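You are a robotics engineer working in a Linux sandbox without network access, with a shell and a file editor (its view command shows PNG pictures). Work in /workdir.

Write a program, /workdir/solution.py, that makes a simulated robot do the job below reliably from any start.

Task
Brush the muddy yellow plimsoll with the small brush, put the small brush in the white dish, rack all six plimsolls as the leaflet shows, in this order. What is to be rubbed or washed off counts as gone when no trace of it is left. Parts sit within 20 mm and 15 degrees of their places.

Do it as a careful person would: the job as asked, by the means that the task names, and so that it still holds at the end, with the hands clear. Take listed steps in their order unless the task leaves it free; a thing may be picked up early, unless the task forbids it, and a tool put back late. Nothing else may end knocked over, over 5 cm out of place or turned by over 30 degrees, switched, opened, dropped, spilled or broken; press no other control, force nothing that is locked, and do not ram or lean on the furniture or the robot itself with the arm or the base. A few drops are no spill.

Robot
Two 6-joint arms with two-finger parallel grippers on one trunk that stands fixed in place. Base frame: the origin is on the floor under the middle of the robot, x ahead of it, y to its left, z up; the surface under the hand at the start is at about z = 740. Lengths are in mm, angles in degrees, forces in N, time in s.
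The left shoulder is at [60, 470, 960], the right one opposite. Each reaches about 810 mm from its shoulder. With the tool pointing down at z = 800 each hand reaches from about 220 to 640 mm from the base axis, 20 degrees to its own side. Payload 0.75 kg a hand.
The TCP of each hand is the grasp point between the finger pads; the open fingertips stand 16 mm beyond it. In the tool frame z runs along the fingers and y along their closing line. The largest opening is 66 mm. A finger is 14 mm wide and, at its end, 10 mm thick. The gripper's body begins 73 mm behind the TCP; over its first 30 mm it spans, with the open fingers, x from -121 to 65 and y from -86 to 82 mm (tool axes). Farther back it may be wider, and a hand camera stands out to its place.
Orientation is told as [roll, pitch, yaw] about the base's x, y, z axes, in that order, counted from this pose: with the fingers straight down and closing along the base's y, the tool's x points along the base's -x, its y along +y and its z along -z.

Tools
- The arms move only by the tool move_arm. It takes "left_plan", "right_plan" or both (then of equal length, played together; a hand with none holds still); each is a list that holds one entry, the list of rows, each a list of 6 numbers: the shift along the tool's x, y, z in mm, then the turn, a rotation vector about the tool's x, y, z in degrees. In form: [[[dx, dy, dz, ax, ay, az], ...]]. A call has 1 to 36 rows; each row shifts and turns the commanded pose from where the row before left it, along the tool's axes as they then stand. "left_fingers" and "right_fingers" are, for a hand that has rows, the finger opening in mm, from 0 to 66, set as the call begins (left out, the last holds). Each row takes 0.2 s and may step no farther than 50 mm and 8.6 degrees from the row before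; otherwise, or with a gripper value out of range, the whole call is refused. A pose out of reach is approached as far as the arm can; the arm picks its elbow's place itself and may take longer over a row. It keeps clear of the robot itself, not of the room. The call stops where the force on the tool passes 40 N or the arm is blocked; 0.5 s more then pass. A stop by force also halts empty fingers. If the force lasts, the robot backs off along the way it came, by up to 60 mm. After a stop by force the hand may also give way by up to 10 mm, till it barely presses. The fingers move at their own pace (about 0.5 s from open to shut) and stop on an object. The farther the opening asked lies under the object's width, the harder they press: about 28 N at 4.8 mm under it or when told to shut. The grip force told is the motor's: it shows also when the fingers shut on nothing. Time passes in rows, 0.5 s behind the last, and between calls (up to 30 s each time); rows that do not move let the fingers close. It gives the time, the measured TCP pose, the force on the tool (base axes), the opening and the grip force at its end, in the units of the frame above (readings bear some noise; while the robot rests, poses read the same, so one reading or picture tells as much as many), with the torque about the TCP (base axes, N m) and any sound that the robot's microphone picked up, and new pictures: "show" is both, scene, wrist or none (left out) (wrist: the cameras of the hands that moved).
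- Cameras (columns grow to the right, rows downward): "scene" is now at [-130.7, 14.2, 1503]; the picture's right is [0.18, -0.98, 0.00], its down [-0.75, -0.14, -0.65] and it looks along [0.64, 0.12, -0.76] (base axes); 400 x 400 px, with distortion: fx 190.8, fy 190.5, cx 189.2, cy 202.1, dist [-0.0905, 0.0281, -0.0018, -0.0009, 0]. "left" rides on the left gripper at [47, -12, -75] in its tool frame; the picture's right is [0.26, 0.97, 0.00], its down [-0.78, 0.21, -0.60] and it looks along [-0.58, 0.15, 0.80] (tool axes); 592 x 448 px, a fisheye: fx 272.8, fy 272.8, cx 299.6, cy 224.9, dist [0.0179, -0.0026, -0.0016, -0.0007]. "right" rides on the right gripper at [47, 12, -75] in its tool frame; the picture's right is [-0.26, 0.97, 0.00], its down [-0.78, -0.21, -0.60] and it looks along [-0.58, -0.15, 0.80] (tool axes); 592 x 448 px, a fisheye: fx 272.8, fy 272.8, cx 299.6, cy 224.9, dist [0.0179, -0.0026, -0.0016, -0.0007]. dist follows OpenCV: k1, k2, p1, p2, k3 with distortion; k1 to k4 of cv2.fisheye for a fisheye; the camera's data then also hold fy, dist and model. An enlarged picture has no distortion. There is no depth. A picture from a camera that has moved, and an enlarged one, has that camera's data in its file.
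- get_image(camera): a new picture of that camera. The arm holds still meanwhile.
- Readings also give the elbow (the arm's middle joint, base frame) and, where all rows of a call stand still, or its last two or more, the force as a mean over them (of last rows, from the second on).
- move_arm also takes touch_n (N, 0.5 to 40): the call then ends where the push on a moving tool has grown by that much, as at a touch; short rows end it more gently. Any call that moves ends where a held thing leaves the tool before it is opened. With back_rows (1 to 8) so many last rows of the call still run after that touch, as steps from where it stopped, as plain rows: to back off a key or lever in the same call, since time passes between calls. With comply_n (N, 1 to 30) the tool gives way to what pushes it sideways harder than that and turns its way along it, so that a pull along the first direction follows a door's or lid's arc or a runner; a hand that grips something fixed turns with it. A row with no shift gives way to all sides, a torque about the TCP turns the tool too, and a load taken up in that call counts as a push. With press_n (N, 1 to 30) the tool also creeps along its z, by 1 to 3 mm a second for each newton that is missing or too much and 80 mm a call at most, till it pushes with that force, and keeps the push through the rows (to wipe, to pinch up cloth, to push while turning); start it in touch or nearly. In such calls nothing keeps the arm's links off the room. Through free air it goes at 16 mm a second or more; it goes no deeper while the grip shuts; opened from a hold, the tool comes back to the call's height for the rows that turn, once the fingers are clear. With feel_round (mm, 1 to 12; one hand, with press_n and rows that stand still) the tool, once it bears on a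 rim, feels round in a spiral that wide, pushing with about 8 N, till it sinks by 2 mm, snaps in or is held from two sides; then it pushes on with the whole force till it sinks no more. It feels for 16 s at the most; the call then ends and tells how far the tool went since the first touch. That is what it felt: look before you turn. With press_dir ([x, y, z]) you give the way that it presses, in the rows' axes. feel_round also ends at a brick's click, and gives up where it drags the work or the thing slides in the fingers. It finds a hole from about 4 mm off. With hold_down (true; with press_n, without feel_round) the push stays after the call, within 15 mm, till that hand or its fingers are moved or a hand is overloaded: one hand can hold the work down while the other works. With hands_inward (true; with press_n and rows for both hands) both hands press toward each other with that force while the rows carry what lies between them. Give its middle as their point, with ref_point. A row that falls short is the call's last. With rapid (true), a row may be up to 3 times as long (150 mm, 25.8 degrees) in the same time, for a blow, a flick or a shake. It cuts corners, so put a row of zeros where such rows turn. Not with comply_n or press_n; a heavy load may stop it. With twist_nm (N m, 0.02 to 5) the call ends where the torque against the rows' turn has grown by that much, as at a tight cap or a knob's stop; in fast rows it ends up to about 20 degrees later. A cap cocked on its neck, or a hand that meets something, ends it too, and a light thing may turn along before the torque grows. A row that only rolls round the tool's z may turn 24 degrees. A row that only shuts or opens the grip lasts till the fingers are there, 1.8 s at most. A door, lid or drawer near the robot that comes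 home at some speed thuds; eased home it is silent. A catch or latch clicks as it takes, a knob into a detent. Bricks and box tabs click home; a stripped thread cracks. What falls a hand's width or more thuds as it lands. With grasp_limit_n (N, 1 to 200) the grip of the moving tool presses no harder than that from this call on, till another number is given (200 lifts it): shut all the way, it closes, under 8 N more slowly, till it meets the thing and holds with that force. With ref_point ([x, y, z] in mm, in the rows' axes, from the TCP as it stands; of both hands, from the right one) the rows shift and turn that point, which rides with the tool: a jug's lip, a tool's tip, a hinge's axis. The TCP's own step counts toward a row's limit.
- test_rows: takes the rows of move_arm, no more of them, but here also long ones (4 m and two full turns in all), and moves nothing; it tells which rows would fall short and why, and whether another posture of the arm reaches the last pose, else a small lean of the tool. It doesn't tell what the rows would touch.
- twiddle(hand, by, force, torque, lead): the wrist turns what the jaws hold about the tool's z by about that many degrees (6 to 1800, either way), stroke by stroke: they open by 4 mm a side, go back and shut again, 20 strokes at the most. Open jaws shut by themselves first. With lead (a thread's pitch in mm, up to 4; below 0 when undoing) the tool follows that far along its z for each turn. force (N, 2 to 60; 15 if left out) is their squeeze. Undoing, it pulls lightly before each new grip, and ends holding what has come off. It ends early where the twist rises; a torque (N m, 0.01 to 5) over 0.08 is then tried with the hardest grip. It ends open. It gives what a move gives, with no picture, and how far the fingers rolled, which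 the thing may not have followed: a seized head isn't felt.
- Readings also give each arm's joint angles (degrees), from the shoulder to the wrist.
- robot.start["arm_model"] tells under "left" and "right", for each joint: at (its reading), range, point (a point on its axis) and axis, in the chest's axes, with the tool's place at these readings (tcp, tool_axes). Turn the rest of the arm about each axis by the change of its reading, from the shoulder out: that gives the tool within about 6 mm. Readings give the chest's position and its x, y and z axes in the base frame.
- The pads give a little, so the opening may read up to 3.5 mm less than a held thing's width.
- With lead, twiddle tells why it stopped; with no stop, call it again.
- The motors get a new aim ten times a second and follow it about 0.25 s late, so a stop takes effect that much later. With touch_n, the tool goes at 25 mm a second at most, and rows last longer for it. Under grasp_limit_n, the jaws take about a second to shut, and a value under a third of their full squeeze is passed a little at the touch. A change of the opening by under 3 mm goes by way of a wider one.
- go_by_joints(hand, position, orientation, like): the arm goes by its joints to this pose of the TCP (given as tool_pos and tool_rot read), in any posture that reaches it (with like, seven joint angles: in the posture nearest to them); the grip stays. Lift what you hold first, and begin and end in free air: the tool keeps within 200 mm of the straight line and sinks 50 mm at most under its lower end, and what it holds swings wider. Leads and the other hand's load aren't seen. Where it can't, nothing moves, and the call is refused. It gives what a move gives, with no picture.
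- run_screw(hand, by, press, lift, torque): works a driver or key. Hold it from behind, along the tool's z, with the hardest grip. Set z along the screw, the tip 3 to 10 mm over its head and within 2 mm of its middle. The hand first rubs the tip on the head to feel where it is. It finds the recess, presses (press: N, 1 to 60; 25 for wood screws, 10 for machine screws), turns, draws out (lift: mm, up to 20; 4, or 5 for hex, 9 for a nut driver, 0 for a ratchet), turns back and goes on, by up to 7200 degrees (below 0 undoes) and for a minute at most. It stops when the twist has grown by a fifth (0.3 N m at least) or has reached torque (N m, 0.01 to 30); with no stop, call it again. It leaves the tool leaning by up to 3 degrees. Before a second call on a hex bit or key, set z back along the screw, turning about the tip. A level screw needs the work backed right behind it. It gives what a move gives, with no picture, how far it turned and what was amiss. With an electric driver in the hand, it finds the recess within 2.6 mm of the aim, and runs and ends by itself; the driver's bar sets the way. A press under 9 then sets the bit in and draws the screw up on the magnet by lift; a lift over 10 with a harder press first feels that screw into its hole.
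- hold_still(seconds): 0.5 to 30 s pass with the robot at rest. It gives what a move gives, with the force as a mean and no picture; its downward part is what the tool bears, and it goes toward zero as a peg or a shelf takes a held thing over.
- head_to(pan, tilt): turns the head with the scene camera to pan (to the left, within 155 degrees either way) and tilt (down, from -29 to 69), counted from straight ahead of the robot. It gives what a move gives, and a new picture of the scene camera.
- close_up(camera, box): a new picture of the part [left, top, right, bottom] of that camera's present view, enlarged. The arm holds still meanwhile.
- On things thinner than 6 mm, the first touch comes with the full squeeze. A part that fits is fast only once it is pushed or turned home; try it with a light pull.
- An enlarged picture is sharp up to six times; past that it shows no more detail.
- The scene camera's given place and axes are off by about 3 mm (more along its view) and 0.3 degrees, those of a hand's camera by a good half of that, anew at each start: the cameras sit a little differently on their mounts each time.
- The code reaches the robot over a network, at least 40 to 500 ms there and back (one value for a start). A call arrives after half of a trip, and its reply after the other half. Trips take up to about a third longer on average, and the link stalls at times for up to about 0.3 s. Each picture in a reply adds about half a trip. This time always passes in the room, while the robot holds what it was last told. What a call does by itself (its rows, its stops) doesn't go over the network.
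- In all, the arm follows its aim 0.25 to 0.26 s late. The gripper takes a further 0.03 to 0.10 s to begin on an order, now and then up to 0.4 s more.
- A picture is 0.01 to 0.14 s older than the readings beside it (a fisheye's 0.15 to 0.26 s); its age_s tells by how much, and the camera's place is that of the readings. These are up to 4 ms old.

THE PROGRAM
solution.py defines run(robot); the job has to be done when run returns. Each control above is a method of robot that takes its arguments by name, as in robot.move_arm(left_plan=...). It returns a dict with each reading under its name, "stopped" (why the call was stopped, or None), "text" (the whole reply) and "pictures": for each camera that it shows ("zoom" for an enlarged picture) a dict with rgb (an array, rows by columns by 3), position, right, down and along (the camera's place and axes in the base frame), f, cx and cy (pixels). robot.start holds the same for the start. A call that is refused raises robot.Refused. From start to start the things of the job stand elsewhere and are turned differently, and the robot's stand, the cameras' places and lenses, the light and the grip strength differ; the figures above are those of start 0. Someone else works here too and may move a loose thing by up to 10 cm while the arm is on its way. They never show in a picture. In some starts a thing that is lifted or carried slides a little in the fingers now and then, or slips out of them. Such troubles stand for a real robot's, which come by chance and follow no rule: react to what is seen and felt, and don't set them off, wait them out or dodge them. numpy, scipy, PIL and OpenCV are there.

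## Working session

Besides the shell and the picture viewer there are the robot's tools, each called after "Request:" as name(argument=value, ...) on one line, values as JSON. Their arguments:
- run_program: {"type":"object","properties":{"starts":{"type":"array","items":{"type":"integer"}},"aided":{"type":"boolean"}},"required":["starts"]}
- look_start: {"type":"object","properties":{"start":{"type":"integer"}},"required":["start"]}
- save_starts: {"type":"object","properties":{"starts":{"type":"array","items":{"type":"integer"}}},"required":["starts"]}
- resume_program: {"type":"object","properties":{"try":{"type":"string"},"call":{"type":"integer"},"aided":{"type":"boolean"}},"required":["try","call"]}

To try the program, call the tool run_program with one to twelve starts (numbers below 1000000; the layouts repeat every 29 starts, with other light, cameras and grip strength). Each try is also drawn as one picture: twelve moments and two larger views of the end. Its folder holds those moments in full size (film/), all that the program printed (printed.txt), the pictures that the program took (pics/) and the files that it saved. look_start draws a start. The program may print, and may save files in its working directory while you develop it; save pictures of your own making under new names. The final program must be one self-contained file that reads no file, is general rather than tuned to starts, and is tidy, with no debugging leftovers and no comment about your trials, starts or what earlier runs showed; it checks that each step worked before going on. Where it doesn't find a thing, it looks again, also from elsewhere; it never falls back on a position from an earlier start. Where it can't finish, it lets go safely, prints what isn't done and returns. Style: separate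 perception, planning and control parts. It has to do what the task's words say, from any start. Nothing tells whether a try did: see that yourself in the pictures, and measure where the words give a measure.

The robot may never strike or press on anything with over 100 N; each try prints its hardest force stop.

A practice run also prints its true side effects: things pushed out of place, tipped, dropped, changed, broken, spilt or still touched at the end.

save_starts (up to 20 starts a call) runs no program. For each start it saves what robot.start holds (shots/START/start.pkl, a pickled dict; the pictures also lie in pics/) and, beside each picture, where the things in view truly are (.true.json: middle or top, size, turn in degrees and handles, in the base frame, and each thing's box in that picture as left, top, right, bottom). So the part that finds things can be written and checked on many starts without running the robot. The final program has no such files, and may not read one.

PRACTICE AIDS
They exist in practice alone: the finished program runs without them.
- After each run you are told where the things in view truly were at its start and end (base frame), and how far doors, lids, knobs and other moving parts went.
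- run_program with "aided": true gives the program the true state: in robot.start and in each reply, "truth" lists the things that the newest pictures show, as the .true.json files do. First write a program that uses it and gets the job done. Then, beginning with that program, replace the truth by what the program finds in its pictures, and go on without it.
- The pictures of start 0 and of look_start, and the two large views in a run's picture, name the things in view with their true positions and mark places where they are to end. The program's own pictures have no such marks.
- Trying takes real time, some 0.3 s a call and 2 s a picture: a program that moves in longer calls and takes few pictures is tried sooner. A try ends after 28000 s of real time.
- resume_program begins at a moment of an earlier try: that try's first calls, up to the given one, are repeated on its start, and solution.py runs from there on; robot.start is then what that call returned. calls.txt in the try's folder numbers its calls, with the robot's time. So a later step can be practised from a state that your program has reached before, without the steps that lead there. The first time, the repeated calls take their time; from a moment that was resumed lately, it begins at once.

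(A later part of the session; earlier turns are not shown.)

```bash
cd /workdir; cat src/p2_shapes.py src/p3_perception.py
```

```text
# =============================================================================
# Geometry: the things
#
# Each shape has its origin on the surface that it stands on, and gives
#   solids   convex parts, for clearance and for what hides what
#   marks    (tint, weight, points): the tints expected on it and around it
#   edges()  (tint, points, outward, along): where a tint ends, seen from an eye
# =============================================================================

def skyline(points, normals, eye, axes=(0, 1)):
    """The places where a gridded surface turns away from the eye."""
    facing = (normals * unit(eye - points)).sum(-1)
    both, found = np.concatenate([points, normals], -1), []
    for axis in axes:
        f, b = np.moveaxis(facing, axis, 0), np.moveaxis(both, axis, 0)
        turns = f[:-1] * f[1:] < 0
        part = (f[:-1][turns] / (f[:-1][turns] - f[1:][turns]))[:, None]
        found.append(b[:-1][turns] * (1 - part) + b[1:][turns] * part)
    found = np.vstack(found)
    return found[:, :3], found[:, 3:], np.cross(found[:, 3:], eye - found[:, :3])


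def oval(half_x, half_y, z, count=20):
    angle = np.linspace(0, 2 * np.pi, count, endpoint=False)
    ring = np.c_[np.cos(angle), np.sin(angle)]
    return np.c_[np.sign(ring) * np.abs(ring) ** 0.6 * (half_x, half_y), np.full(count, z)]


class Plimsoll:
    """Toe towards +x; side is 1 for a left shoe and -1 for a right one."""

    # x, inner y, outer y, top of the sole, top of the upper, lean, and two fullness exponents
    SECTIONS = np.array([
        [-73.6, -1.7, 4.2, 15.4, 42.7, -0.5, 0.51, 0.81],
        [-71.6, -9.3, 11.0, 15.4, 45.4, -0.3, 0.47, 0.83],
        [-66.0, -15.4, 16.7, 15.0, 45.1, 0.0, 0.41, 0.84],
        [-56.0, -19.0, 20.2, 14.0, 42.9, -0.1, 0.41, 0.81],
        [-42.0, -18.6, 20.8, 13.2, 41.2, -0.7, 0.45, 0.74],
        [-26.0, -16.4, 21.1, 12.8, 45.8, -2.0, 0.56, 0.74],
        [-12.0, -15.4, 21.8, 12.8, 43.3, -1.5, 0.61, 0.69],
        [2.0, -18.3, 24.0, 13.0, 34.6, -0.4, 0.67, 0.55],
        [18.0, -23.2, 25.8, 12.6, 33.7, -0.6, 0.72, 0.60],
        [34.0, -25.4, 24.8, 12.2, 32.3, -0.2, 0.77, 0.69],
        [46.0, -26.1, 22.9, 12.3, 30.1, -0.2, 0.80, 0.74],
        [55.6, -24.7, 18.7, 12.4, 26.4, 0.1, 0.82, 0.75],
        [64.0, -20.5, 13.0, 12.6, 23.5, 0.0, 0.85, 0.75],
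        [71.0, -14.0, 6.0, 13.0, 19.5, 0.0, 0.85, 0.75],
        [75.0, -6.0, -2.0, 13.0, 14.5, 0.0, 0.85, 0.75]])
    CANVAS_END = 11
    yaws = np.arange(-180, 180, 10)

    def __init__(self, colour, side):
        self.colour, self.side = colour, side
        self.canvas, self.normals, lengthwise, across = self.surface(0, self.CANVAS_END, 34, 25)
        self.hems = [(np.s_[:, 0], -across, lengthwise), (np.s_[:, -1], across, lengthwise),
                     (np.s_[-1, :], lengthwise, across)]
        whole = self.surface(0, len(self.SECTIONS) - 1, len(self.SECTIONS), 7)[0]
        self.solids = [Solid(np.vstack([part.reshape(-1, 3), part[:, [0, -1]].reshape(-1, 3) * (1, 1, 0)]))
                       for part in (whole[[0, 2, 3, 5, 6]], whole[[6, 8, 10, 12, 14]])]
        self.skin = np.vstack([solid.skin(14) for solid in self.solids])
        self.anchor = colour, np.array([25.0, 0, 30])
        self.marks = [(colour, 1.0, self.canvas[2::3, 4:21:4].reshape(-1, 3)),
                      ("white", 0.3, grid((61, 67), np.array([-12, -4, 4]) * side, [22])),
                      (colour, -0.8, oval(90, 42, 25))]

    def surface(self, first, last, rows, columns):
        """Points, normals and both tangents of the upper between two of its sections."""
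        loft = PchipInterpolator(np.arange(len(self.SECTIONS)), self.SECTIONS)
        x, inner, outer, sole, top, lean, a, b = loft(np.linspace(first, last, rows)).T[..., None]
        even = np.linspace(0, np.pi, columns)
        angle = even / 2 + np.pi * (1 - np.cos(even)) / 4
        c, rise = np.cos(angle), np.abs(np.sin(angle)) ** b
        y = (inner + outer) / 2 + (outer - inner) / 2 * np.sign(c) * np.abs(c) ** a + lean * rise
        points = np.stack([x + 0 * y, self.side * y, sole + (top - sole) * rise], -1)
        lengthwise, across = np.gradient(points, axis=(0, 1))
        return points, unit(np.cross(across, lengthwise)) * self.side, lengthwise, across

    def edges(self, eye):
        parts = [skyline(self.canvas, self.normals, eye)]
        facing = (self.normals * unit(eye - self.canvas)).sum(-1)
        for hem, outward, along in self.hems:
            parts.append([a[hem][facing[hem] > 0.1] for a in (self.canvas, outward, along)])
        return [(self.colour, *(np.vstack(a) for a in zip(*parts)))]


class Slab:
    """A block of one tint with rounded corners and edges: the brush's back, the dish's rim."""

    yaws = np.arange(-90, 90, 10)

    def __init__(self, tint, half_x, half_y, corner, low, high, fillet):
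        self.tint, self.size = tint, np.array([half_x, half_y, high])
        centres = np.array([(1, 1), (-1, 1), (-1, -1), (1, -1), (1, 1)]) * (half_x - corner, half_y - corner)
        ring = []
        for k, (a, b) in enumerate(zip(centres, centres[1:])):
            ring += [(*a, 90 * k + angle) for angle in (0, 30, 60, 90)]
            parts = np.linspace(0, 1, int(np.linalg.norm(b - a) / 4))[1:-1]
            ring += [(*(a + (b - a) * part), 90 * k + 90) for part in parts]
        x, y, bearing = np.array(ring).T[..., None]
        bearing, rise = np.radians(bearing), np.radians([-90, -60, -30, -1, 1, 30, 60, 90])
        self.normals = np.stack(np.broadcast_arrays(
            np.cos(bearing) * np.cos(rise), np.sin(bearing) * np.cos(rise), np.sin(rise)), -1)
        self.points = fillet * self.normals + np.stack(np.broadcast_arrays(
            x + (corner - fillet) * np.cos(bearing), y + (corner - fillet) * np.sin(bearing),
            np.where(rise > 0, high - fillet, low + fillet)), -1)
        self.solids = [box((-half_x, half_x), (-half_y, half_y), (0, high))]
        self.skin = self.solids[0].skin(12)
        self.anchor = tint, np.array([0, 0, high])
        self.marks = [(tint, 1.0, grid(np.linspace(-0.85, 0.85, 11) * half_x,
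                                       np.linspace(-0.7, 0.7, 4) * half_y, [high])),
                      (tint, -0.9, oval(half_x + 16, half_y + 14, high, 28))]

    def edges(self, eye):
        return [(self.tint, *skyline(self.points, self.normals, eye, axes=(1,)))]


class Rack:
    """Four bars along y; the front rail, at -x, bears a red, a yellow and a blue strip."""

    BARS_X, BAR_Z, BAR_RADIUS = (-54.4, -16.2, 22.0, 57.4), 58.3, 5.0
    STRIP_X, STRIP_Z, STRIP_HALF = -78.0, (34.7, 56.9), 73.3
    STRIP_Y = {"red": 165.0, "yellow": 0.0, "blue": -165.0}
    HALF_DEPTH, HALF_WIDTH, PAIR_HALF = 74.0, 256.0, 36.5
    TOP = BAR_Z + BAR_RADIUS
    yaws = np.arange(-30, 31, 2)

    def __init__(self):
        self.solids = [box((x - 5, x + 5), (-250, 250), (self.TOP - 10, self.TOP)) for x in self.BARS_X]
        self.solids.append(box((self.STRIP_X, -73), (-250, 250), (33, 59)))
        for side in (-1, 1):
            y = side * self.HALF_WIDTH
            self.solids.append(box((-84, 84), (y - 10, y + 10), (36, 71)))
            self.solids += [box((x - 13, x + 13), (y - 13, y + 13), (0, 36)) for x in (-74, 74)]
        self.anchor = "yellow", np.array([self.STRIP_X, 0, 46])
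        self.marks = [(colour, 1.0, grid([self.STRIP_X], y + np.linspace(-66, 66, 12), [46]))
                      for colour, y in self.STRIP_Y.items()]
        self.marks.append(("steel", 1.0, grid(self.BARS_X, np.linspace(-220, 220, 7), [self.BAR_Z])))

    def edges(self, eye):
        bars = grid(self.BARS_X, np.linspace(-230, 230, 21), [self.BAR_Z])
        out = unit(np.cross(eye - bars, (0, 1, 0)))
        out = np.vstack([out, -out])
        found = [("steel", np.vstack([bars, bars]) + out * self.BAR_RADIUS, out, 0 * out + (0, 1, 0))]
        for colour, y in self.STRIP_Y.items():
            if unit(eye - (self.STRIP_X, y, 46))[X] < -0.15:
                long = grid([self.STRIP_X], y + np.linspace(-66, 66, 10), self.STRIP_Z)
                short = grid([self.STRIP_X], (y - self.STRIP_HALF, y + self.STRIP_HALF), np.linspace(39, 53, 6))
                outward = np.vstack([(long - (0, 0, 46)) * (0, 0, 1), (short - (0, y, 0)) * (0, 1, 0)])
                found.append((colour, np.vstack([long, short]), outward, np.cross(outward, (1, 0, 0))))
        return found

    def place_of(self, shoe):
        """Where the leaflet shows a shoe: over its colour's strip, heel to the front, left shoe at left."""
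        return shift(0, self.STRIP_Y[shoe.colour] + shoe.side * self.PAIR_HALF, self.TOP)


class Leaflet:
    """A card that leans back towards +x from its lower edge."""

    HALF_WIDTH, UP = 210.0, np.array([134.0, 0, 265])
    yaws = np.arange(-24, 25, 4)

    def __init__(self):
        self.solids = [Solid([(x, y, z) for x, z in ((0, 0), (134, 265), (193, 0)) for y in (-210, 210)])]
        self.anchor = "white", self.at([0.96], [-60])[0]
        self.marks = [("white", 1.0, np.vstack([self.at([0.96], np.linspace(-190, 0, 8)),
                                                self.at(np.linspace(0.5, 0.9, 5), (-202, 202))])),
                      ("white", -1.0, np.vstack([self.at([1.05], np.linspace(-190, 190, 8)),
                                                 self.at(np.linspace(0.5, 0.9, 5), (-224, 224))]))]

    def at(self, heights, ys):
        return np.array([self.UP * h + (0, y, 0) for h in heights for y in ys])

    def edges(self, eye):
        top = self.at([1], np.linspace(-200, 200, 20))
        sides = self.at(np.linspace(0.05, 0.95, 14), (-self.HALF_WIDTH, self.HALF_WIDTH))
        outward = np.vstack([0 * top + self.UP, sides * (0, 1, 0)])
        return [("white", np.vstack([top, sides]), outward, np.cross(outward, np.cross(self.UP, (0, 1, 0))))]


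BRUSH = Slab("wood", 52.5, 18.3, 8.4, 16.6, 31.5, 3.5)
DISH = Slab("white", 77.0, 45.5, 17.5, 10.0, 16.8, 1.6)
RACK = Rack()
LEAFLET = Leaflet()
DISH_FLOOR = 4.0
# In the order of the leaflet's steps.
PLIMSOLLS = {f"{word} {colour} plimsoll": Plimsoll(colour, side)
             for colour in ("red", "yellow", "blue") for word, side in (("left", 1), ("right", -1))}


# =============================================================================
# Perception: pictures
# =============================================================================

TABLE_COLOUR = np.array([100.0, 78.0, 64.0])


def ramp(value, low, high):
    return np.clip((value - low) / (high - low), 0, 1).astype(np.float32)


def tints_of(rgb):
    """How much each pixel looks like each material, from 0 to 1, with the table as white balance."""
    rgb = cv2.GaussianBlur(rgb.astype(np.float32), (0, 0), 0.7) + 1
    r, g, b = np.moveaxis(rgb, -1, 0)
    table = (abs(r / g - 1.32) < 0.17) & (abs(g / b - 1.27) < 0.17) & (r > 55) & (r < 170)
    if table.mean() > 0.03:
        gain = TABLE_COLOUR / np.median(rgb[table], axis=0)
        r, g, b = np.moveaxis(rgb * (gain / gain[1] * np.clip(gain[1], 0.8, 1.3)), -1, 0)
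    value = np.maximum(np.maximum(r, g), b) + 25
    hue = (g - b) / np.maximum(r - b, 1)
    return {"red": ramp((r - np.maximum(g, b)) / value, 0.22, 0.58) * ramp(hue, 0.42, 0.3),
            "yellow": ramp((np.minimum(r, g) - b) / value, 0.15, 0.6),
            "blue": ramp((b - np.maximum(r, g)) / value, 0, 0.33),
            "steel": ramp((g - r) / value, -0.13, 0.02) * ramp(g, 0, 110),
            "wood": ramp((r - b) / value, 0.33, 0.5) * ramp(abs(hue - 0.44), 0.24, 0.14),
            "white": ramp(np.minimum(np.minimum(r, g), b), 90, 160),
            "table": ramp(abs((r - b) / value - 0.27), 0.16, 0.1) * ramp(r, 190, 160)}


def sample(image, pixels, outside=0):
    """An image's values at any array of pixel positions."""
    flat_pixels = pixels.reshape(-1, 2).astype(np.float32)
    padded = np.pad(flat_pixels, ((0, -len(flat_pixels) % 512 + 512), (0, 0))).reshape(-1, 512, 2)
    values = cv2.remap(image, padded, None, cv2.INTER_LINEAR, borderValue=outside)
    return values.reshape(-1, *image.shape[2:])[:len(flat_pixels)].reshape(pixels.shape[:-1] + image.shape[2:])


def pose_read(reply, hand):
    pose = shift(*reply[f"{hand}_tool_pos"])
    pose[:3, :3] = Rotation.from_euler("xyz", reply[f"{hand}_tool_rot"], degrees=True).as_matrix()
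    return pose @ POINTING_DOWN


class Stance:
    """What the motors of one arm read."""

    def __init__(self, reply, hand):
        self.tool = pose_read(reply, hand)
        self.opening = float(reply[f"{hand}_gripper_width"])
        self.force = np.array(reply[f"{hand}_ft_force"], float)
        self.joints = np.delete(np.array(reply[f"{hand}_joint angles"], float), 2)
        finer = joints_for(hand, self.tool)
        if finer is not None and abs(finer - self.joints).max() < 0.5:
            self.joints = finer
        self.remainder = inverse(tool_at(hand, self.joints)) @ self.tool


class View:
    """One picture, its lens, and how the arms stood when it was taken."""

    def __init__(self, camera, picture, stances):
        self.camera, self.rgb, self.stances = camera, picture["rgb"], dict(stances)
        self.pose = shift(*picture["position"])
        self.pose[:3, :3] = np.array([picture["right"], picture["down"], picture["along"]]).T
        self.focal = np.array([picture["f"], picture.get("fy", picture["f"])])
        self.centre = np.array([picture["cx"], picture["cy"]])
        self.fisheye = picture.get("model") == "fisheye"
        self.distortion = picture.get("dist")
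        self.tints = tints_of(self.rgb)
        self.covered = np.zeros(self.rgb.shape[:2], np.float32)

    def pixels(self, points):
        """Where points, told in the camera's frame, show in the picture."""
        xy, depth, k = points[..., :2], points[..., 2:], self.distortion
        if self.fisheye:
            off = np.linalg.norm(xy, axis=-1, keepdims=True) + 1e-9
            angle = np.arctan2(off, depth)
            return xy / off * angle * np.polyval([*k[3::-1], 1], angle ** 2) * self.focal + self.centre
        xy = xy / np.maximum(depth, 1e-3)
        if k is not None:
            xy = xy * np.polyval([k[1], k[0], 1], (xy ** 2).sum(-1, keepdims=True))
        return xy * self.focal + self.centre

    def cover(self, parts):
        """Blank out the robot's own parts, given as (pose in the camera's frame, solid)."""
        mask = np.zeros(self.rgb.shape[:2], np.uint8)
        for pose, solid in parts:
            corners = carry(pose, solid.corners)
            points = np.vstack([corners, (corners[:, None] / 2 + corners / 2).reshape(-1, 3)])
            points = points[unit(points)[:, Z] > (0.0 if self.fisheye else 0.3)]
            if len(points) > 2:
                outline = cv2.convexHull(np.clip(self.pixels(points), -9000, 9000).astype(np.int32))
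                cv2.fillConvexPoly(mask, outline, 1)
        if self.fisheye:
            rows, columns = np.indices(mask.shape)
            mask[np.hypot(columns - self.centre[X], rows - self.centre[Y]) > 1.06 * self.focal[X]] = 1
< truncated lines 288-299 >
... = (value[:, 1:-5] / 2 + value[:, 2:-4] - value[:, 4:-2] - value[:, 5:-1] / 2) / 1.5
        fall[covered[:, 1:-5] | covered[:, 5:-1]] = 0
        steps = steps[3:-3]
        best = np.clip(np.argmax(fall * (1 - 0.4 * (steps / radius) ** 2), 1), 1, len(steps) - 2)
        before, peak, after = (fall[np.arange(len(at)), best + k] for k in (-1, 0, 1))
        offset = steps[best] + np.clip((before - after) / 2 / np.minimum(before - 2 * peak + after, -1e-6), -1, 1)
        in_sight = ~covered[:, radius + 1:radius + 6].any(1)
        return in_sight, in_sight & (peak > 0.25), at + normal * offset[:, None], normal

    def score(self, marks, poses):
        """How well the picture bears out a shape's marks, for each of many poses in the camera's frame."""
        total = 0
        for tint, weight, points in marks:
            placed = np.einsum("nij,mj->nmi", poses[:, :3, :3], points) + poses[:, None, :3, 3]
            total = total + weight * sample(self.tints[tint], self.pixels(placed)).mean(1)
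        return total


# =============================================================================
# Perception: the model of the room
# =============================================================================

@dataclass
class Thing:
    name: str
    shape: object
    anchor: np.ndarray      # rough pose, in the base frame or, while held, in the tool's
    hand: str = None        # the hand that holds it


@dataclass
class Fit:
    """The outcome of fitting the model to a picture."""
    values: np.ndarray
    spread: np.ndarray
    counts: dict            # per thing: outline points found, and expected in sight

    def share(self, name):
        found, expected = self.counts.get(name, (0, 0))
        return found / max(expected, 1)

    def shows(self, name):
        return self.counts.get(name, (0, 0))[0] >= 25 and self.share(name) > 0.55

    def lacks(self, name):
        return self.counts.get(name, (0, 0))[1] >= 40 and self.share(name) < 0.4


class World:
    """A Kalman filter over the things' poses, the scene camera's mount and the arms' errors.

    An arm has 18 values: joint offsets, the pose of its shoulder and of its camera's mount.
    """

    ARM_SPREAD = [1, 0.7, 0.7, 3, 3, 2] + [9, 6, 4, 0.5, 0.5, 0.5] + [1.7, 1.7, 1.5, 0.2, 0.2, 0.2]
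    SCENE_SPREAD = [3, 3, 5, 0.35, 0.35, 0.35]
    JITTER = [0.5, 0.5, 0.5, 0.12, 0.12, 0.12]
    UNKNOWN, SET_DOWN = [15, 15, 0.4, 0.3, 0.3, 12], [4, 4, 0.6, 0.5, 0.5, 4]
    IN_HAND = [5, 1.5, 5, 3, 8, 3]
    DRIFT, SLIDE = [0.3, 0.3, 0, 0, 0, 0.3], [2, 0.3, 2, 0.7, 4, 0.7]

    def __init__(self):
        self.values, self.spread = np.zeros(0), np.zeros((0, 0))
        self.slots, self.things, self.stances = {}, {}, {}
        self.reset("jitter", self.JITTER)
        self.reset("scene", self.SCENE_SPREAD)
        for hand in HANDS:
            self.reset(hand, self.ARM_SPREAD)

    def reset(self, name, spread):
        if name not in self.slots:
            self.slots[name] = np.arange(len(spread)) + len(self.values)
            self.values, self.spread = np.pad(self.values, (0, len(spread))), np.pad(self.spread, (0, len(spread)))
        slot = self.slots[name]
        self.values[slot] = self.spread[slot] = self.spread[:, slot] = 0
        self.spread[slot, slot] = np.square(spread)

    def put(self, name, shape, anchor, spread, hand=None):
        self.things[name] = Thing(name, shape, anchor, hand)
        self.reset(name, spread)

    def held_by(self, hand):
        return next((name for name, thing in self.things.items() if thing.hand == hand), None)

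    # ---- poses

    def shoulder_error(self, hand, values):
        return nudge(SHOULDER[hand], values[self.slots[hand]][6:12]) @ inverse(SHOULDER[hand])

    def tool_for(self, hand, joints, values=None):
        """Where the tool truly is when the joints read so."""
        values = self.values if values is None else values
        return self.shoulder_error(hand, values) @ tool_at(hand, joints + values[self.slots[hand]][:6])

    def joints_for(self, hand, tool):
        """What the joints have to read for the tool to be truly there, or None."""
        joints = joints_for(hand, inverse(self.shoulder_error(hand, self.values)) @ tool)
        return None if joints is None else joints - self.values[self.slots[hand]][:6]

    def tool(self, hand, stances=None, values=None):
        stance = (stances or self.stances)[hand]
        return self.tool_for(hand, stance.joints, values) @ stance.remainder

    def grip(self, name, values=None):
        """A thing's pose in its parent frame: the tool's while held, else the base's."""
        return nudge(self.things[name].anchor, (self.values if values is None else values)[self.slots[name]])

    def pose(self, name, stances=None, values=None):
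        hand, pose = self.things[name].hand, self.grip(name, values)
        return self.tool(hand, stances, values) @ pose if hand else pose

    def camera(self, view, values=None):
        values = self.values if values is None else values
        pose = view.pose
        if view.camera in HANDS:
            mount = inverse(view.stances[view.camera].tool) @ pose
            pose = self.tool(view.camera, view.stances, values) @ nudge(mount, values[self.slots[view.camera]][12:])
        else:
            pose = pose @ nudge(np.eye(4), values[self.slots["scene"]])
        return nudge(pose, values[self.slots["jitter"]])

    def solids(self, names, stances=None, values=None):
        poses = {name: self.pose(name, stances, values) for name in names}
        return [(poses[name], solid) for name in names for solid in self.things[name].shape.solids]

    def arm_solids(self, hand, stances=None):
        stance, tool = (stances or self.stances)[hand], self.tool(hand, stances)
        return (finger_solids(tool, stance.opening) + [(tool, solid) for solid in HAND_BODY]
                + [(link, ARM_LINK) for link in arm_frames(hand, stance.joints)[:2]])

    def view(self, camera, picture):
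        view = View(camera, picture, self.stances)
        self.reset("jitter", self.JITTER)
        parts = []
        for hand in HANDS:
            solids = self.arm_solids(hand)
            parts += solids[:len(FINGERS)] if hand == camera else solids
        to_camera = inverse(self.camera(view))
        view.cover([(to_camera @ pose, solid) for pose, solid in parts])
        return view

    # ---- fitting

    def seen_from(self, view, names, values):
        to_camera = inverse(self.camera(view, values))
        return np.array([to_camera @ self.pose(name, view.stances, values) for name in names])

    def match(self, view, name, values, radius, solids):
        """A thing's outline points with the edges found for them, and how many should be in sight."""
        local = self.seen_from(view, [name], values)[0]
        pose, eye = self.pose(name, view.stances, values), self.camera(view, values)[:3, 3]
        rows, expected = [], 0
        for tint, points, outward, along in self.things[name].shape.edges(inverse(local)[:3, 3]):
            in_sight, found, pixels, normals = view.find_edges(
                tint, carry(local, points), outward @ local[:3, :3].T, along @ local[:3, :3].T, radius)
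            placed = carry(pose, points)
            for back, solid in solids:
                if in_sight.any():
                    in_sight[in_sight] = ~solid.hides(carry(back, eye), carry(back, placed[in_sight]))
            rows.append(np.c_[points, pixels, normals][found & in_sight])
            expected += int(in_sight.sum())
        return np.vstack(rows), expected

    def fit(self, view, names, radii, start=None):
        """Fit the cameras' errors and the named things to the picture's edges; changes nothing."""
        values = self.values.copy() if start is None else start
        prior = np.linalg.inv(self.spread)
        arms = {view.camera} | {self.things[name].hand for name in names} - {None}
        free = np.concatenate([self.slots[key] for key in ("jitter", *arms, *names)])
        for radius in radii:
            solids = {name: [(inverse(pose), solid) for pose, solid in self.solids([name], view.stances, values)]
                      for name in self.things}
            matches = [self.match(view, name, values, radius,
                                  [s for other in solids if other != name for s in solids[other]]) for name in names]
            rows = np.vstack([found for found, _ in matches])
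            owner = np.repeat(np.arange(len(names)), [len(found) for found, _ in matches])
            points, pixels, normals = np.c_[rows[:, :3], np.ones(len(rows))], rows[:, 3:5], rows[:, 5:]
            poses = self.seen_from(view, names, values)
            changes = np.array([self.seen_from(view, names, values + 0.01 * (np.arange(len(values)) == k)) - poses
                                for k in free]) / 0.01
            local = np.einsum("nij,nj->ni", poses[owner, :3], points)
            at = view.pixels(local)
            slope = np.stack([((view.pixels(local + 0.01 * e) - at) * normals).sum(1) / 0.01 for e in np.eye(3)], 1)
            jacobian = np.zeros((len(rows), len(values)))
            jacobian[:, free] = np.einsum("ni,knij,nj->nk", slope, changes[:, owner, :3], points)
            grain = np.hypot(1.0, 0.6 * view.focal[X] / np.linalg.norm(local, axis=1))
            misses, step = ((at - pixels) * normals).sum(1), np.zeros(len(values))
            for _ in range(4):
                left = misses + jacobian @ step
                weight = 1 / (1 + (left / (grain * radius / 4)) ** 2) / (2.5 * grain) ** 2
                information = prior + jacobian.T @ (jacobian * weight[:, None])
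                step = -np.linalg.solve(information, jacobian.T @ (weight * misses) + prior @ (values - self.values))
            values = values + step
        good = abs(misses + jacobian @ step) < 1.3 * grain
        counts = {name: (int(good[owner == k].sum()), matches[k][1]) for k, name in enumerate(names)}
        return Fit(values, np.linalg.inv(information), counts)

    def accept(self, fit):
        self.values, self.spread = fit.values, (fit.spread + fit.spread.T) / 2

    def observe(self, view, radii=(10, 7, 5, 4), start=None):
        """Take in a picture; things that it does not bear out are left as they were."""
        for name, thing in self.things.items():
            if thing.shape is not RACK:
                slot = self.slots[name]
                self.spread[slot, slot] += np.square(self.SLIDE if thing.hand else self.DRIFT)
        first = self.fit(view, list(self.things), radii, start)
        sound = [name for name in self.things if first.share(name) > 0.45]
        if sound:
            values = first.values.copy()
            for name in set(self.things) - set(sound):
                values[self.slots[name]] = self.values[self.slots[name]]
            second = self.fit(view, sound, radii[-2:], values)
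            if sum(second.counts[name][0] for name in sound) >= 40:
                self.accept(second)
            first.counts.update(second.counts)
        return first

    def calibrate(self, view):
        """Take in a hand's picture while its camera may still be degrees off; tells if that worked."""
        names = [name for name, thing in self.things.items() if thing.shape is not LEAFLET]
        camera, angles = self.camera(view), np.arange(-10, 10.1, 1.25)
        turns = [np.r_[0, 0, 0, camera[:3, :3] @ (a, b, c)] for a in angles for b in angles for c in (-4, 0, 4)]
        to_camera = np.array([inverse(nudge(camera, step)) for step in turns])
        scores = sum(view.score(self.things[name].shape.marks, to_camera @ self.pose(name, view.stances))
                     for name in names)
        start = self.values.copy()
        start[self.slots["jitter"]] = turns[np.argmax(scores)]
        trial = self.fit(view, names, (18, 14, 10, 7, 5, 4), start)
        found, expected = np.sum(list(trial.counts.values()), axis=0)
        if found < 150 or found < 0.55 * expected:
            return False
        self.observe(view, (5, 4), trial.values)
        return True

    # ---- searching

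    def guesses(self, view, shape, rest, count):
        """The likeliest poses of a shape that lies as `rest` does, anywhere on that level."""
        tint, anchor = shape.anchor[0], carry(rest, shape.anchor[1])
        to_camera = inverse(self.camera(view))
        xs, ys = np.meshgrid(np.arange(120, 1000, 6.0), np.arange(-700, 850, 6.0))
        spots = np.c_[xs.ravel(), ys.ravel(), np.full(xs.size, anchor[Z])]
        strength = sample(cv2.dilate(view.tints[tint], np.ones((3, 3))), view.pixels(carry(to_camera, spots)))
        spots = spots[strength > 0.45]
        spots = spots[::len(spots) // 3000 + 1]
        poses, scores = [], []
        for yaw in shape.yaws if len(spots) else ():
            turned = np.tile(turn(Z, yaw) @ rest, (len(spots), 1, 1))
            turned[:, :3, 3] += spots - carry(turn(Z, yaw), anchor)
            poses.append(turned)
            scores.append(view.score(shape.marks, to_camera @ turned))
        if not poses:
            return []
        poses, scores, best = np.concatenate(poses), np.concatenate(scores), []
        while len(best) < count and scores.max() > 0.15:
            best.append(poses[np.argmax(scores)])
            near = np.linalg.norm(poses[:, :3, 3] - best[-1][:3, 3], axis=1) < 25
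            scores[near & (poses[:, :3, X] @ best[-1][:3, X] > 0.5)] = 0
        return best

    def try_at(self, view, name, shape, pose, spread=UNKNOWN, hand=None):
        """The pose that a thing settles to from a guess, and its Fit; changes nothing."""
        saved = self.values.copy(), self.spread.copy(), dict(self.slots), dict(self.things)
        self.put(name, shape, pose, spread, hand)
        fit = self.fit(view, [name], (14, 10, 7, 5, 4))
        pose = self.grip(name, fit.values)
        self.values, self.spread, self.slots, self.things = saved
        return pose, fit

    def search(self, view, name, shape, rests):
        """Seek a thing all over a picture, clear of the known ones; enters it if it is found."""
        others = self.solids([other for other in self.things
                              if other != name and self.things[other].shape is not DISH])
        best, best_share = None, 0
        for rest in rests:
            for guess in self.guesses(view, shape, rest, 6):
                core = carry(guess, [solid.middle for solid in shape.solids])
                if all(solid.distance(carry(inverse(pose), core)).min() > 0 for pose, solid in others):
                    pose, fit = self.try_at(view, name, shape, guess)
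                    if fit.shows(name) and fit.share(name) > best_share:
                        best, best_share = pose, fit.share(name)
        if best is not None:
            self.put(name, shape, best, self.SET_DOWN)
            self.accept(self.fit(view, [name], (5, 4)))
        return best is not None
```

```bash
cd /workdir; cat dev/debug.py dev/util.py dev/t1.py; cat solution.py | tail -120
```

```text
# ---- development only
import pickle, time
def overlay(world, view, scale=2, names=None):
    im = cv2.resize(view.rgb, None, fx=scale, fy=scale)
    m = cv2.resize(view.covered, None, fx=scale, fy=scale) > 0.5
    im[m] = im[m] * 0.7 + np.array([0, 0, 60])
    for name in names or world.things:
        local = world.seen_from(view, [name], world.values)[0]
        for tint, p, o, a in world.things[name].shape.edges(inverse(local)[:3, 3]):
            q = carry(local, p)
            for uv in view.pixels(q[unit(q)[:, 2] > 0.2]):
                cv2.circle(im, tuple(np.clip(np.round((uv + .5) * scale - .5), -999, 9999).astype(int)), 1, (0, 255, 0), -1)
    return im
import sys; sys.path.insert(0,'/workdir/dev')
from base import *
import cv2
def ray(pic,uv):
    uv=np.atleast_2d(np.array(uv,float))
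    x=(uv[:,0]-pic['cx'])/pic['f'];y=(uv[:,1]-pic['cy'])/pic.get('fy',pic['f'])
    if pic.get('model')=='fisheye':
        td=np.hypot(x,y);th=td.copy();k=pic['dist']
        for _ in range(8): th=td/(1+k[0]*th**2+k[1]*th**4+k[2]*th**6+k[3]*th**8)
        d=np.c_[x/td*np.sin(th),y/td*np.sin(th),np.cos(th)]
    else: d=np.c_[x,y,np.ones_like(x)]
    d=d@np.array([pic['right'],pic['down'],pic['along']])
    return d/np.linalg.norm(d,axis=1)[:,None]
def onz(pic,uv,z):
    d=ray(pic,uv);p=np.array(pic['position']);return p+d*((z-p[2])/d[:,2])[:,None]
def tile(ims,n):
    ims=list(ims)
    while len(ims)%n: ims.append(np.zeros_like(ims[0]))
    return np.vstack([np.hstack(ims[i:i+n]) for i in range(0,len(ims),n)])
def save(name,rgb): cv2.imwrite('/workdir/dev/'+name+'.png',np.ascontiguousarray(rgb[:,:,::-1]))
def loadpic(path):
    p=json.load(open(path.replace('.png','.json')))
    p={k:(np.array(v) if isinstance(v,list) else v) for k,v in p.items()}
    p['rgb']=cv2.imread(path)[:,:,::-1].copy();return p
import sys,time; sys.path.insert(0,'/workdir/dev')
exec(open('/workdir/dev/lib.py').read()+open('/workdir/dev/debug.py').read())
from util import save,tile
np.set_printoptions(precision=1,suppress=True,linewidth=170)
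ims=[]
for s in (1,8,3):
    L=pickle.load(open(f'runs/007_start{s}/log.pkl','rb'));w=World();t0=time.time()
    w.stances={h:Stance(L[1][1],h) for h in HANDS}
    v=w.view('scene',[o for t,o in L if t=='z2'][0]['pictures']['zoom'])
    for n,sh in [('rack',RACK),('leaflet',LEAFLET),('dish',DISH),*PLIMSOLLS.items(),('brush',BRUSH)]:
        print(n,w.search(v,n,sh,[shift(z=TABLE_Z)]),end='; ')
    print(time.time()-t0)
    for t,o in L:
        if t=='z6': f=w.observe(w.view('scene',o['pictures']['zoom']))
    ims.append(overlay(w,v)[100:600])
    T=[o for t,o in L if t=='scene'][0]['truth']
    for n in w.things:
        p=w.pose(n);t=min([t for t in T if 'centre' in t],key=lambda t:np.linalg.norm(p[:2,3]-t['centre'][:2]))
        print('  ',n,p[:3,3],round(yaw_of(p),1),t['name'],t['centre'],t['yaw'],v is not None and w.fit(v,[n],(4,)).counts[n])
    print(w.values[w.slots['scene']])
save('m',tile(ims,2))
import numpy as np, pickle, os, json
from scipy.spatial.transform import Rotation as Rot
R0=np.diag([-1.,1,-1])
def rotm(r): return Rot.from_euler('xyz',r,degrees=True).as_matrix()@R0
LOG=[]
def keep(tag,o):
    LOG.append((tag,{k:v for k,v in o.items() if k not in('arm_model',)}))
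def dump(): pickle.dump(LOG,open('log.pkl','wb'))
class A:
    def __init__(s,robot,h):
        s.r=robot;s.h=h;s.p=np.array(robot.start[h+'_tool_pos']);s.R=rotm(robot.start[h+'_tool_rot'])
    def go(s,p,rot,step=35,tag='go',still=2,**k):
        p=np.array(p,float);R=rotm(rot)
        rv=Rot.from_matrix(s.R.T@R).as_rotvec(degrees=True)
        n=int(max(1,np.ceil(np.linalg.norm(p-s.p)/step),np.ceil(np.linalg.norm(rv)/7)))
        rows=[];Rc=s.R
        for i in range(n):
            rows.append(list(Rc.T@(p-s.p)/n)+list(rv/n));Rc=Rc@Rot.from_rotvec(rv/n,degrees=True).as_matrix()
        rows+= [[0]*6]*still
        if 'fingers' in k: k[s.h+'_fingers']=k.pop('fingers')
        o=s.r.move_arm(**{s.h+'_plan':[[[float(v) for v in r] for r in rows]]},**k)
        s.p=p;s.R=R
        print(s.h,'cmd',p.round(1),np.round(rot,1),'got',o[s.h+'_tool_pos'],o[s.h+'_tool_rot'],'F',o[s.h+'_ft_force'],'w',o[s.h+'_gripper_width'],o[s.h+'_grasp_force'],o['stopped'],o['t'])
        keep(tag,o)
        return o
def proj(pic,P):
    import cv2
    P=np.atleast_2d(np.array(P,float))-pic['position']
    q=np.c_[P@pic['right'],P@pic['down'],P@pic['along']]
    fy=pic.get('fy',pic['f'])
    if pic.get('model')=='fisheye':
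        r=np.hypot(q[:,0],q[:,1]);th=np.arctan2(r,q[:,2]);k=pic['dist']
        td=th*(1+k[0]*th**2+k[1]*th**4+k[2]*th**6+k[3]*th**8)
        x,y=q[:,0]/r*td,q[:,1]/r*td
    else:
        x,y=q[:,0]/q[:,2],q[:,1]/q[:,2]
        if 'dist' in pic:
            k1,k2,p1,p2,k3=pic['dist'];r2=x*x+y*y;g=1+k1*r2+k2*r2**2+k3*r2**3
            x,y=x*g+2*p1*x*y+p2*(r2+2*x*x),y*g+p1*(r2+2*y*y)+2*p2*x*y
    return np.c_[pic['f']*x+pic['cx'],fy*y+pic['cy']]
def zoom(robot,cam,pic,P,half,tag='zoom'):
    u,v=proj(pic,P)[0]
    o=robot.close_up(camera=cam,box=[int(u-half),int(v-half),int(u+half),int(v+half)]);keep(tag,o);return o
import numpy as np
from scipy.spatial.transform import Rotation as Rot
SH={'left':np.array([60.,470,960]),'right':np.array([60.,-470,960])}
SG={'left':-1.,'right':1.}
L1,OFF,L2,L3=305.8,11.23,300.,199.8
def rx(a): a=np.radians(a);c,s=np.cos(a),np.sin(a);return np.array([[1,0,0],[0,c,-s],[0,s,c]])
def ry(a): a=np.radians(a);c,s=np.cos(a),np.sin(a);return np.array([[c,0,s],[0,1,0],[-s,0,c]])
def rz(a): a=np.radians(a);c,s=np.cos(a),np.sin(a);return np.array([[c,-s,0],[s,c,0],[0,0,1]])
def fk(h,q):
    s=SG[h]
    B=rz(s*q[0]);e=SH[h]+B@ry(q[1]+OFF)[:,2]*L1
    F=B@ry(q[1]+q[2]);w=e+F[:,2]*L2
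    R=F@rz(s*q[3])@ry(q[4])@rz(s*q[5])
    return w+R[:,2]*L3,R
def ik(h,p,R):
    s=SG[h];w=p-R[:,2]*L3-SH[h];d=np.linalg.norm(w)
    c=(L1**2+d*d-L2**2)/(2*L1*d);b=(d*d-L1**2-L2**2)/(2*L1*L2)
    if abs(b)>1: return None
    az=np.degrees(np.arctan2(w[1],w[0]))
    up=np.degrees(np.arctan2(np.hypot(w[0],w[1]),w[2])-np.arccos(c))
    fore=up+np.degrees(np.arccos(b))
    M=(rz(az)@ry(fore)).T@R
    return np.array([s*az,up-OFF,fore-up+OFF,s*np.degrees(np.arctan2(M[1,2],M[0,2])),np.degrees(np.arccos(M[2,2])),s*np.degrees(np.arctan2(M[2,1],-M[2,0]))])
def jgo(a,p,R,tag,show='wrist'):
    q1=ik(a.h,np.array(p,float),R)
    if q1 is None or q1[2]<20 or q1[4]<20 or q1[4]>120 or abs(q1[5])>170 or abs(q1[3])>120: print('skip',p,q1); return
    q0=ik(a.h,a.p,a.R)
    n=2
    while True:
        P=[fk(a.h,q0+(q1-q0)*t) for t in np.linspace(0,1,n+1)]
        rows=[list(A_[1].T@(B[0]-A_[0]))+list(Rot.from_matrix(A_[1].T@B[1]).as_rotvec(degrees=True)) for A_,B in zip(P,P[1:])]
        r=np.array(rows)
        if np.linalg.norm(r[:,:3],axis=1).max()<40 and np.linalg.norm(r[:,3:],axis=1).max()<8: break
        n+=1
    if min(x[0][2] for x in P)<835: print('low',p); return
    rows+=[[0]*6]*3
    for i in range(0,len(rows),36):
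        o=a.r.move_arm(**{a.h+'_plan':[[[float(v) for v in r] for r in rows[i:i+36]]]},show=show if i+36>=len(rows) else 'none')
    a.p,a.R=P[-1]
    o['cmd']=(a.h,a.p,a.R)
    if 'reach' in o['text'] or o['stopped']: print(o['text'])
    keep(tag,o)
def run(robot):
    rng=np.random.default_rng(int(robot.start['left_tool_pos'][0]*10))
    L=A(robot,'left');R=A(robot,'right')
    park={'left':[250,600,1080],'right':[250,-520,1080]}
    for a in (L,R): jgo(a,park[a.h],R0,'park','none')
    o=robot.get_image(camera='scene');keep('scene',o);sc=o['pictures']['scene']
    T={t['name']:t for t in o['truth']}
    y0=T['muddy yellow plimsoll']['centre'][1];x0=T['muddy yellow plimsoll']['centre'][0]
    for dy in (-400,-150,100,350): zoom(robot,'scene',sc,[x0+90,y0+dy,770],33,'z6')
    zoom(robot,'scene',sc,[x0+90,y0,770],95,'z2')
    for a in (L,R):
        names=[n for n in T if n.endswith('plimsoll') or n=='small brush']
        k=0
        while k<16:
            n=names[rng.integers(len(names))];c=np.array(T[n]['centre'])
            yaw=rng.uniform(-200,160);tilt=rng.uniform(0,15) if k%2 else rng.uniform(25,55);az=rng.uniform(0,360)
            Rm=rz(az)@ry(tilt)@rz(yaw-az)@R0
            p=c-Rm[:,2]*rng.uniform(100,150)+Rm[:,0]*rng.uniform(-15,15)
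            q=ik(a.h,p,Rm)
            if q is None or q[2]<25 or not 25<q[4]<115 or abs(q[5])>160 or abs(q[3])>100 or p[2]<850: continue
            body=np.array([[x,y,-73] for x,y in((-121,0),(65,0),(0,86),(0,-86))])@Rm.T+p
            if body[:,2].min()<850 or body[:,0].max()>650 or (p-Rm[:,2]*200)[0]>650: continue
            jgo(a,a.p+[0,0,60],a.R,'up','none')
            jgo(a,p+[0,0,60],Rm,'up','none')
            jgo(a,p,Rm,'view');k+=1
        jgo(a,a.p+[0,0,60],a.R,'up','none')
        jgo(a,park[a.h],R0,'park','none')
    dump()
```

```bash
cd /workdir; sed -n 82,125p src/p3_perception.py; cat dev/base.py | head -30; ls shots/0 shots/0/pics; cat shots/0/pics/*scene*.true.json | head -150
```

```text
            xy = xy * np.polyval([k[1], k[0], 1], (xy ** 2).sum(-1, keepdims=True))
        return xy * self.focal + self.centre

    def cover(self, parts):
        """Blank out the robot's own parts, given as (pose in the camera's frame, solid)."""
        mask = np.zeros(self.rgb.shape[:2], np.uint8)
        for pose, solid in parts:
            corners = carry(pose, solid.corners)
            points = np.vstack([corners, (corners[:, None] / 2 + corners / 2).reshape(-1, 3)])
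            points = points[unit(points)[:, Z] > (0.0 if self.fisheye else 0.3)]
            if len(points) > 2:
                outline = cv2.convexHull(np.clip(self.pixels(points), -9000, 9000).astype(np.int32))
                cv2.fillConvexPoly(mask, outline, 1)
        if self.fisheye:
            rows, columns = np.indices(mask.shape)
            mask[np.hypot(columns - self.centre[X], rows - self.centre[Y]) > 1.06 * self.focal[X]] = 1
        self.covered = cv2.dilate(mask, np.ones((7, 7))).astype(np.float32)

    def find_edges(self, tint, points, outward, along, radius):
        """Seek the fall of a tint across expected edges: (in sight, found, pixels, directions)."""
        at = self.pixels(points)
        tangent = unit(self.pixels(points + unit(along) / 2) - at)
        normal = tangent[:, ::-1] * (-1, 1)
        normal *= np.sign((normal * (self.pixels(points + unit(outward) / 2) - at)).sum(1))[:, None]
        steps = np.arange(-radius - 3, radius + 4)
        line = at[:, None] + normal[:, None] * steps[:, None]
        value, covered = sample(self.tints[tint], line), sample(self.covered, line, 1) > 0
        fall = (value[:, 1:-5] / 2 + value[:, 2:-4] - value[:, 4:-2] - value[:, 5:-1] / 2) / 1.5
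        fall[covered[:, 1:-5] | covered[:, 5:-1]] = 0
        steps = steps[3:-3]
        best = np.clip(np.argmax(fall * (1 - 0.4 * (steps / radius) ** 2), 1), 1, len(steps) - 2)
        before, peak, after = (fall[np.arange(len(at)), best + k] for k in (-1, 0, 1))
        offset = steps[best] + np.clip((before - after) / 2 / np.minimum(before - 2 * peak + after, -1e-6), -1, 1)
        in_sight = ~covered[:, radius + 1:radius + 6].any(1)
        return in_sight, in_sight & (peak > 0.25), at + normal * offset[:, None], normal

    def score(self, marks, poses):
        """How well the picture bears out a shape's marks, for each of many poses in the camera's frame."""
        total = 0
        for tint, weight, points in marks:
            placed = np.einsum("nij,mj->nmi", poses[:, :3, :3], points) + poses[:, None, :3, 3]
            total = total + weight * sample(self.tints[tint], self.pixels(placed)).mean(1)
        return total

import numpy as np, pickle, os, json
from scipy.spatial.transform import Rotation as Rot
R0=np.diag([-1.,1,-1])
def rotm(r): return Rot.from_euler('xyz',r,degrees=True).as_matrix()@R0
LOG=[]
def keep(tag,o):
    LOG.append((tag,{k:v for k,v in o.items() if k not in('arm_model',)}))
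def dump(): pickle.dump(LOG,open('log.pkl','wb'))
class A:
    def __init__(s,robot,h):
        s.r=robot;s.h=h;s.p=np.array(robot.start[h+'_tool_pos']);s.R=rotm(robot.start[h+'_tool_rot'])
    def go(s,p,rot,step=35,tag='go',still=2,**k):
        p=np.array(p,float);R=rotm(rot)
        rv=Rot.from_matrix(s.R.T@R).as_rotvec(degrees=True)
        n=int(max(1,np.ceil(np.linalg.norm(p-s.p)/step),np.ceil(np.linalg.norm(rv)/7)))
        rows=[];Rc=s.R
        for i in range(n):
            rows.append(list(Rc.T@(p-s.p)/n)+list(rv/n));Rc=Rc@Rot.from_rotvec(rv/n,degrees=True).as_matrix()
        rows+= [[0]*6]*still
        if 'fingers' in k: k[s.h+'_fingers']=k.pop('fingers')
        o=s.r.move_arm(**{s.h+'_plan':[[[float(v) for v in r] for r in rows]]},**k)
        s.p=p;s.R=R
        print(s.h,'cmd',p.round(1),np.round(rot,1),'got',o[s.h+'_tool_pos'],o[s.h+'_tool_rot'],'F',o[s.h+'_ft_force'],'w',o[s.h+'_gripper_width'],o[s.h+'_grasp_force'],o['stopped'],o['t'])
        keep(tag,o)
        return o
def proj(pic,P):
    import cv2
    P=np.atleast_2d(np.array(P,float))-pic['position']
    q=np.c_[P@pic['right'],P@pic['down'],P@pic['along']]
    fy=pic.get('fy',pic['f'])
shots/0:
pics
start.pkl

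shots/0/pics:
000_left.json
000_left.png
000_left.true.json
000_right.json
000_right.png
000_right.true.json
000_scene.json
000_scene.png
000_scene.true.json
{"time_s": 0.0, "things": [{"name": "small brush", "centre": [523.0, -98.0, 756.0], "size": [105.0, 36.0, 32.0], "yaw": 12.0, "tilt": 0, "foot_top_z": [740.0, 772.0], "box": [231, 197, 241, 215]}, {"name": "muddy yellow plimsoll", "centre": [358.0, 151.0, 763.0], "size": [152.0, 54.0, 47.0], "yaw": -169.0, "tilt": 0, "foot_top_z": [740.0, 787.0], "box": [174, 210, 186, 241]}, {"name": "dish", "top": [439.0, -258.0, 744.0], "size": [73.0, 138.0], "yaw": -53.0}, {"name": "left red plimsoll", "centre": [359.0, -121.0, 763.0], "size": [152.0, 54.0, 47.0], "yaw": 8.0, "tilt": 0, "foot_top_z": [740.0, 787.0], "box": [231, 220, 245, 251]}, {"name": "right red plimsoll", "centre": [359.0, 399.0, 763.0], "size": [152.0, 54.0, 47.0], "yaw": -173.0, "tilt": 0, "foot_top_z": [740.0, 787.0], "box": [124, 202, 139, 231]}, {"name": "right yellow plimsoll", "centre": [365.0, 254.0, 763.0], "size": [152.0, 54.0, 47.0], "yaw": 171.0, "tilt": 0, "foot_top_z": [740.0, 787.0], "box": [151, 206, 169, 235]}, {"name": "left blue plimsoll", "centre": [334.0, 25.0, 763.0], "size": [152.0, 54.0, 47.0], "yaw": 171.0, "tilt": 0, "foot_top_z": [740.0, 787.0], "box": [197, 218, 214, 249]}, {"name": "right blue plimsoll", "centre": [394.0, 552.0, 763.0], "size": [152.0, 54.0, 47.0], "yaw": 3.0, "tilt": 0, "foot_top_z": [740.0, 787.0], "box": [97, 196, 115, 220]}, {"name": "white dish", "centre": [439.0, -258.0, 748.0], "size": [85.0, 150.0, 16.0], "yaw": -53.0, "tilt": 0, "foot_top_z": [740.0, 756.0], "box": [251, 210, 284, 240]}]}
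```

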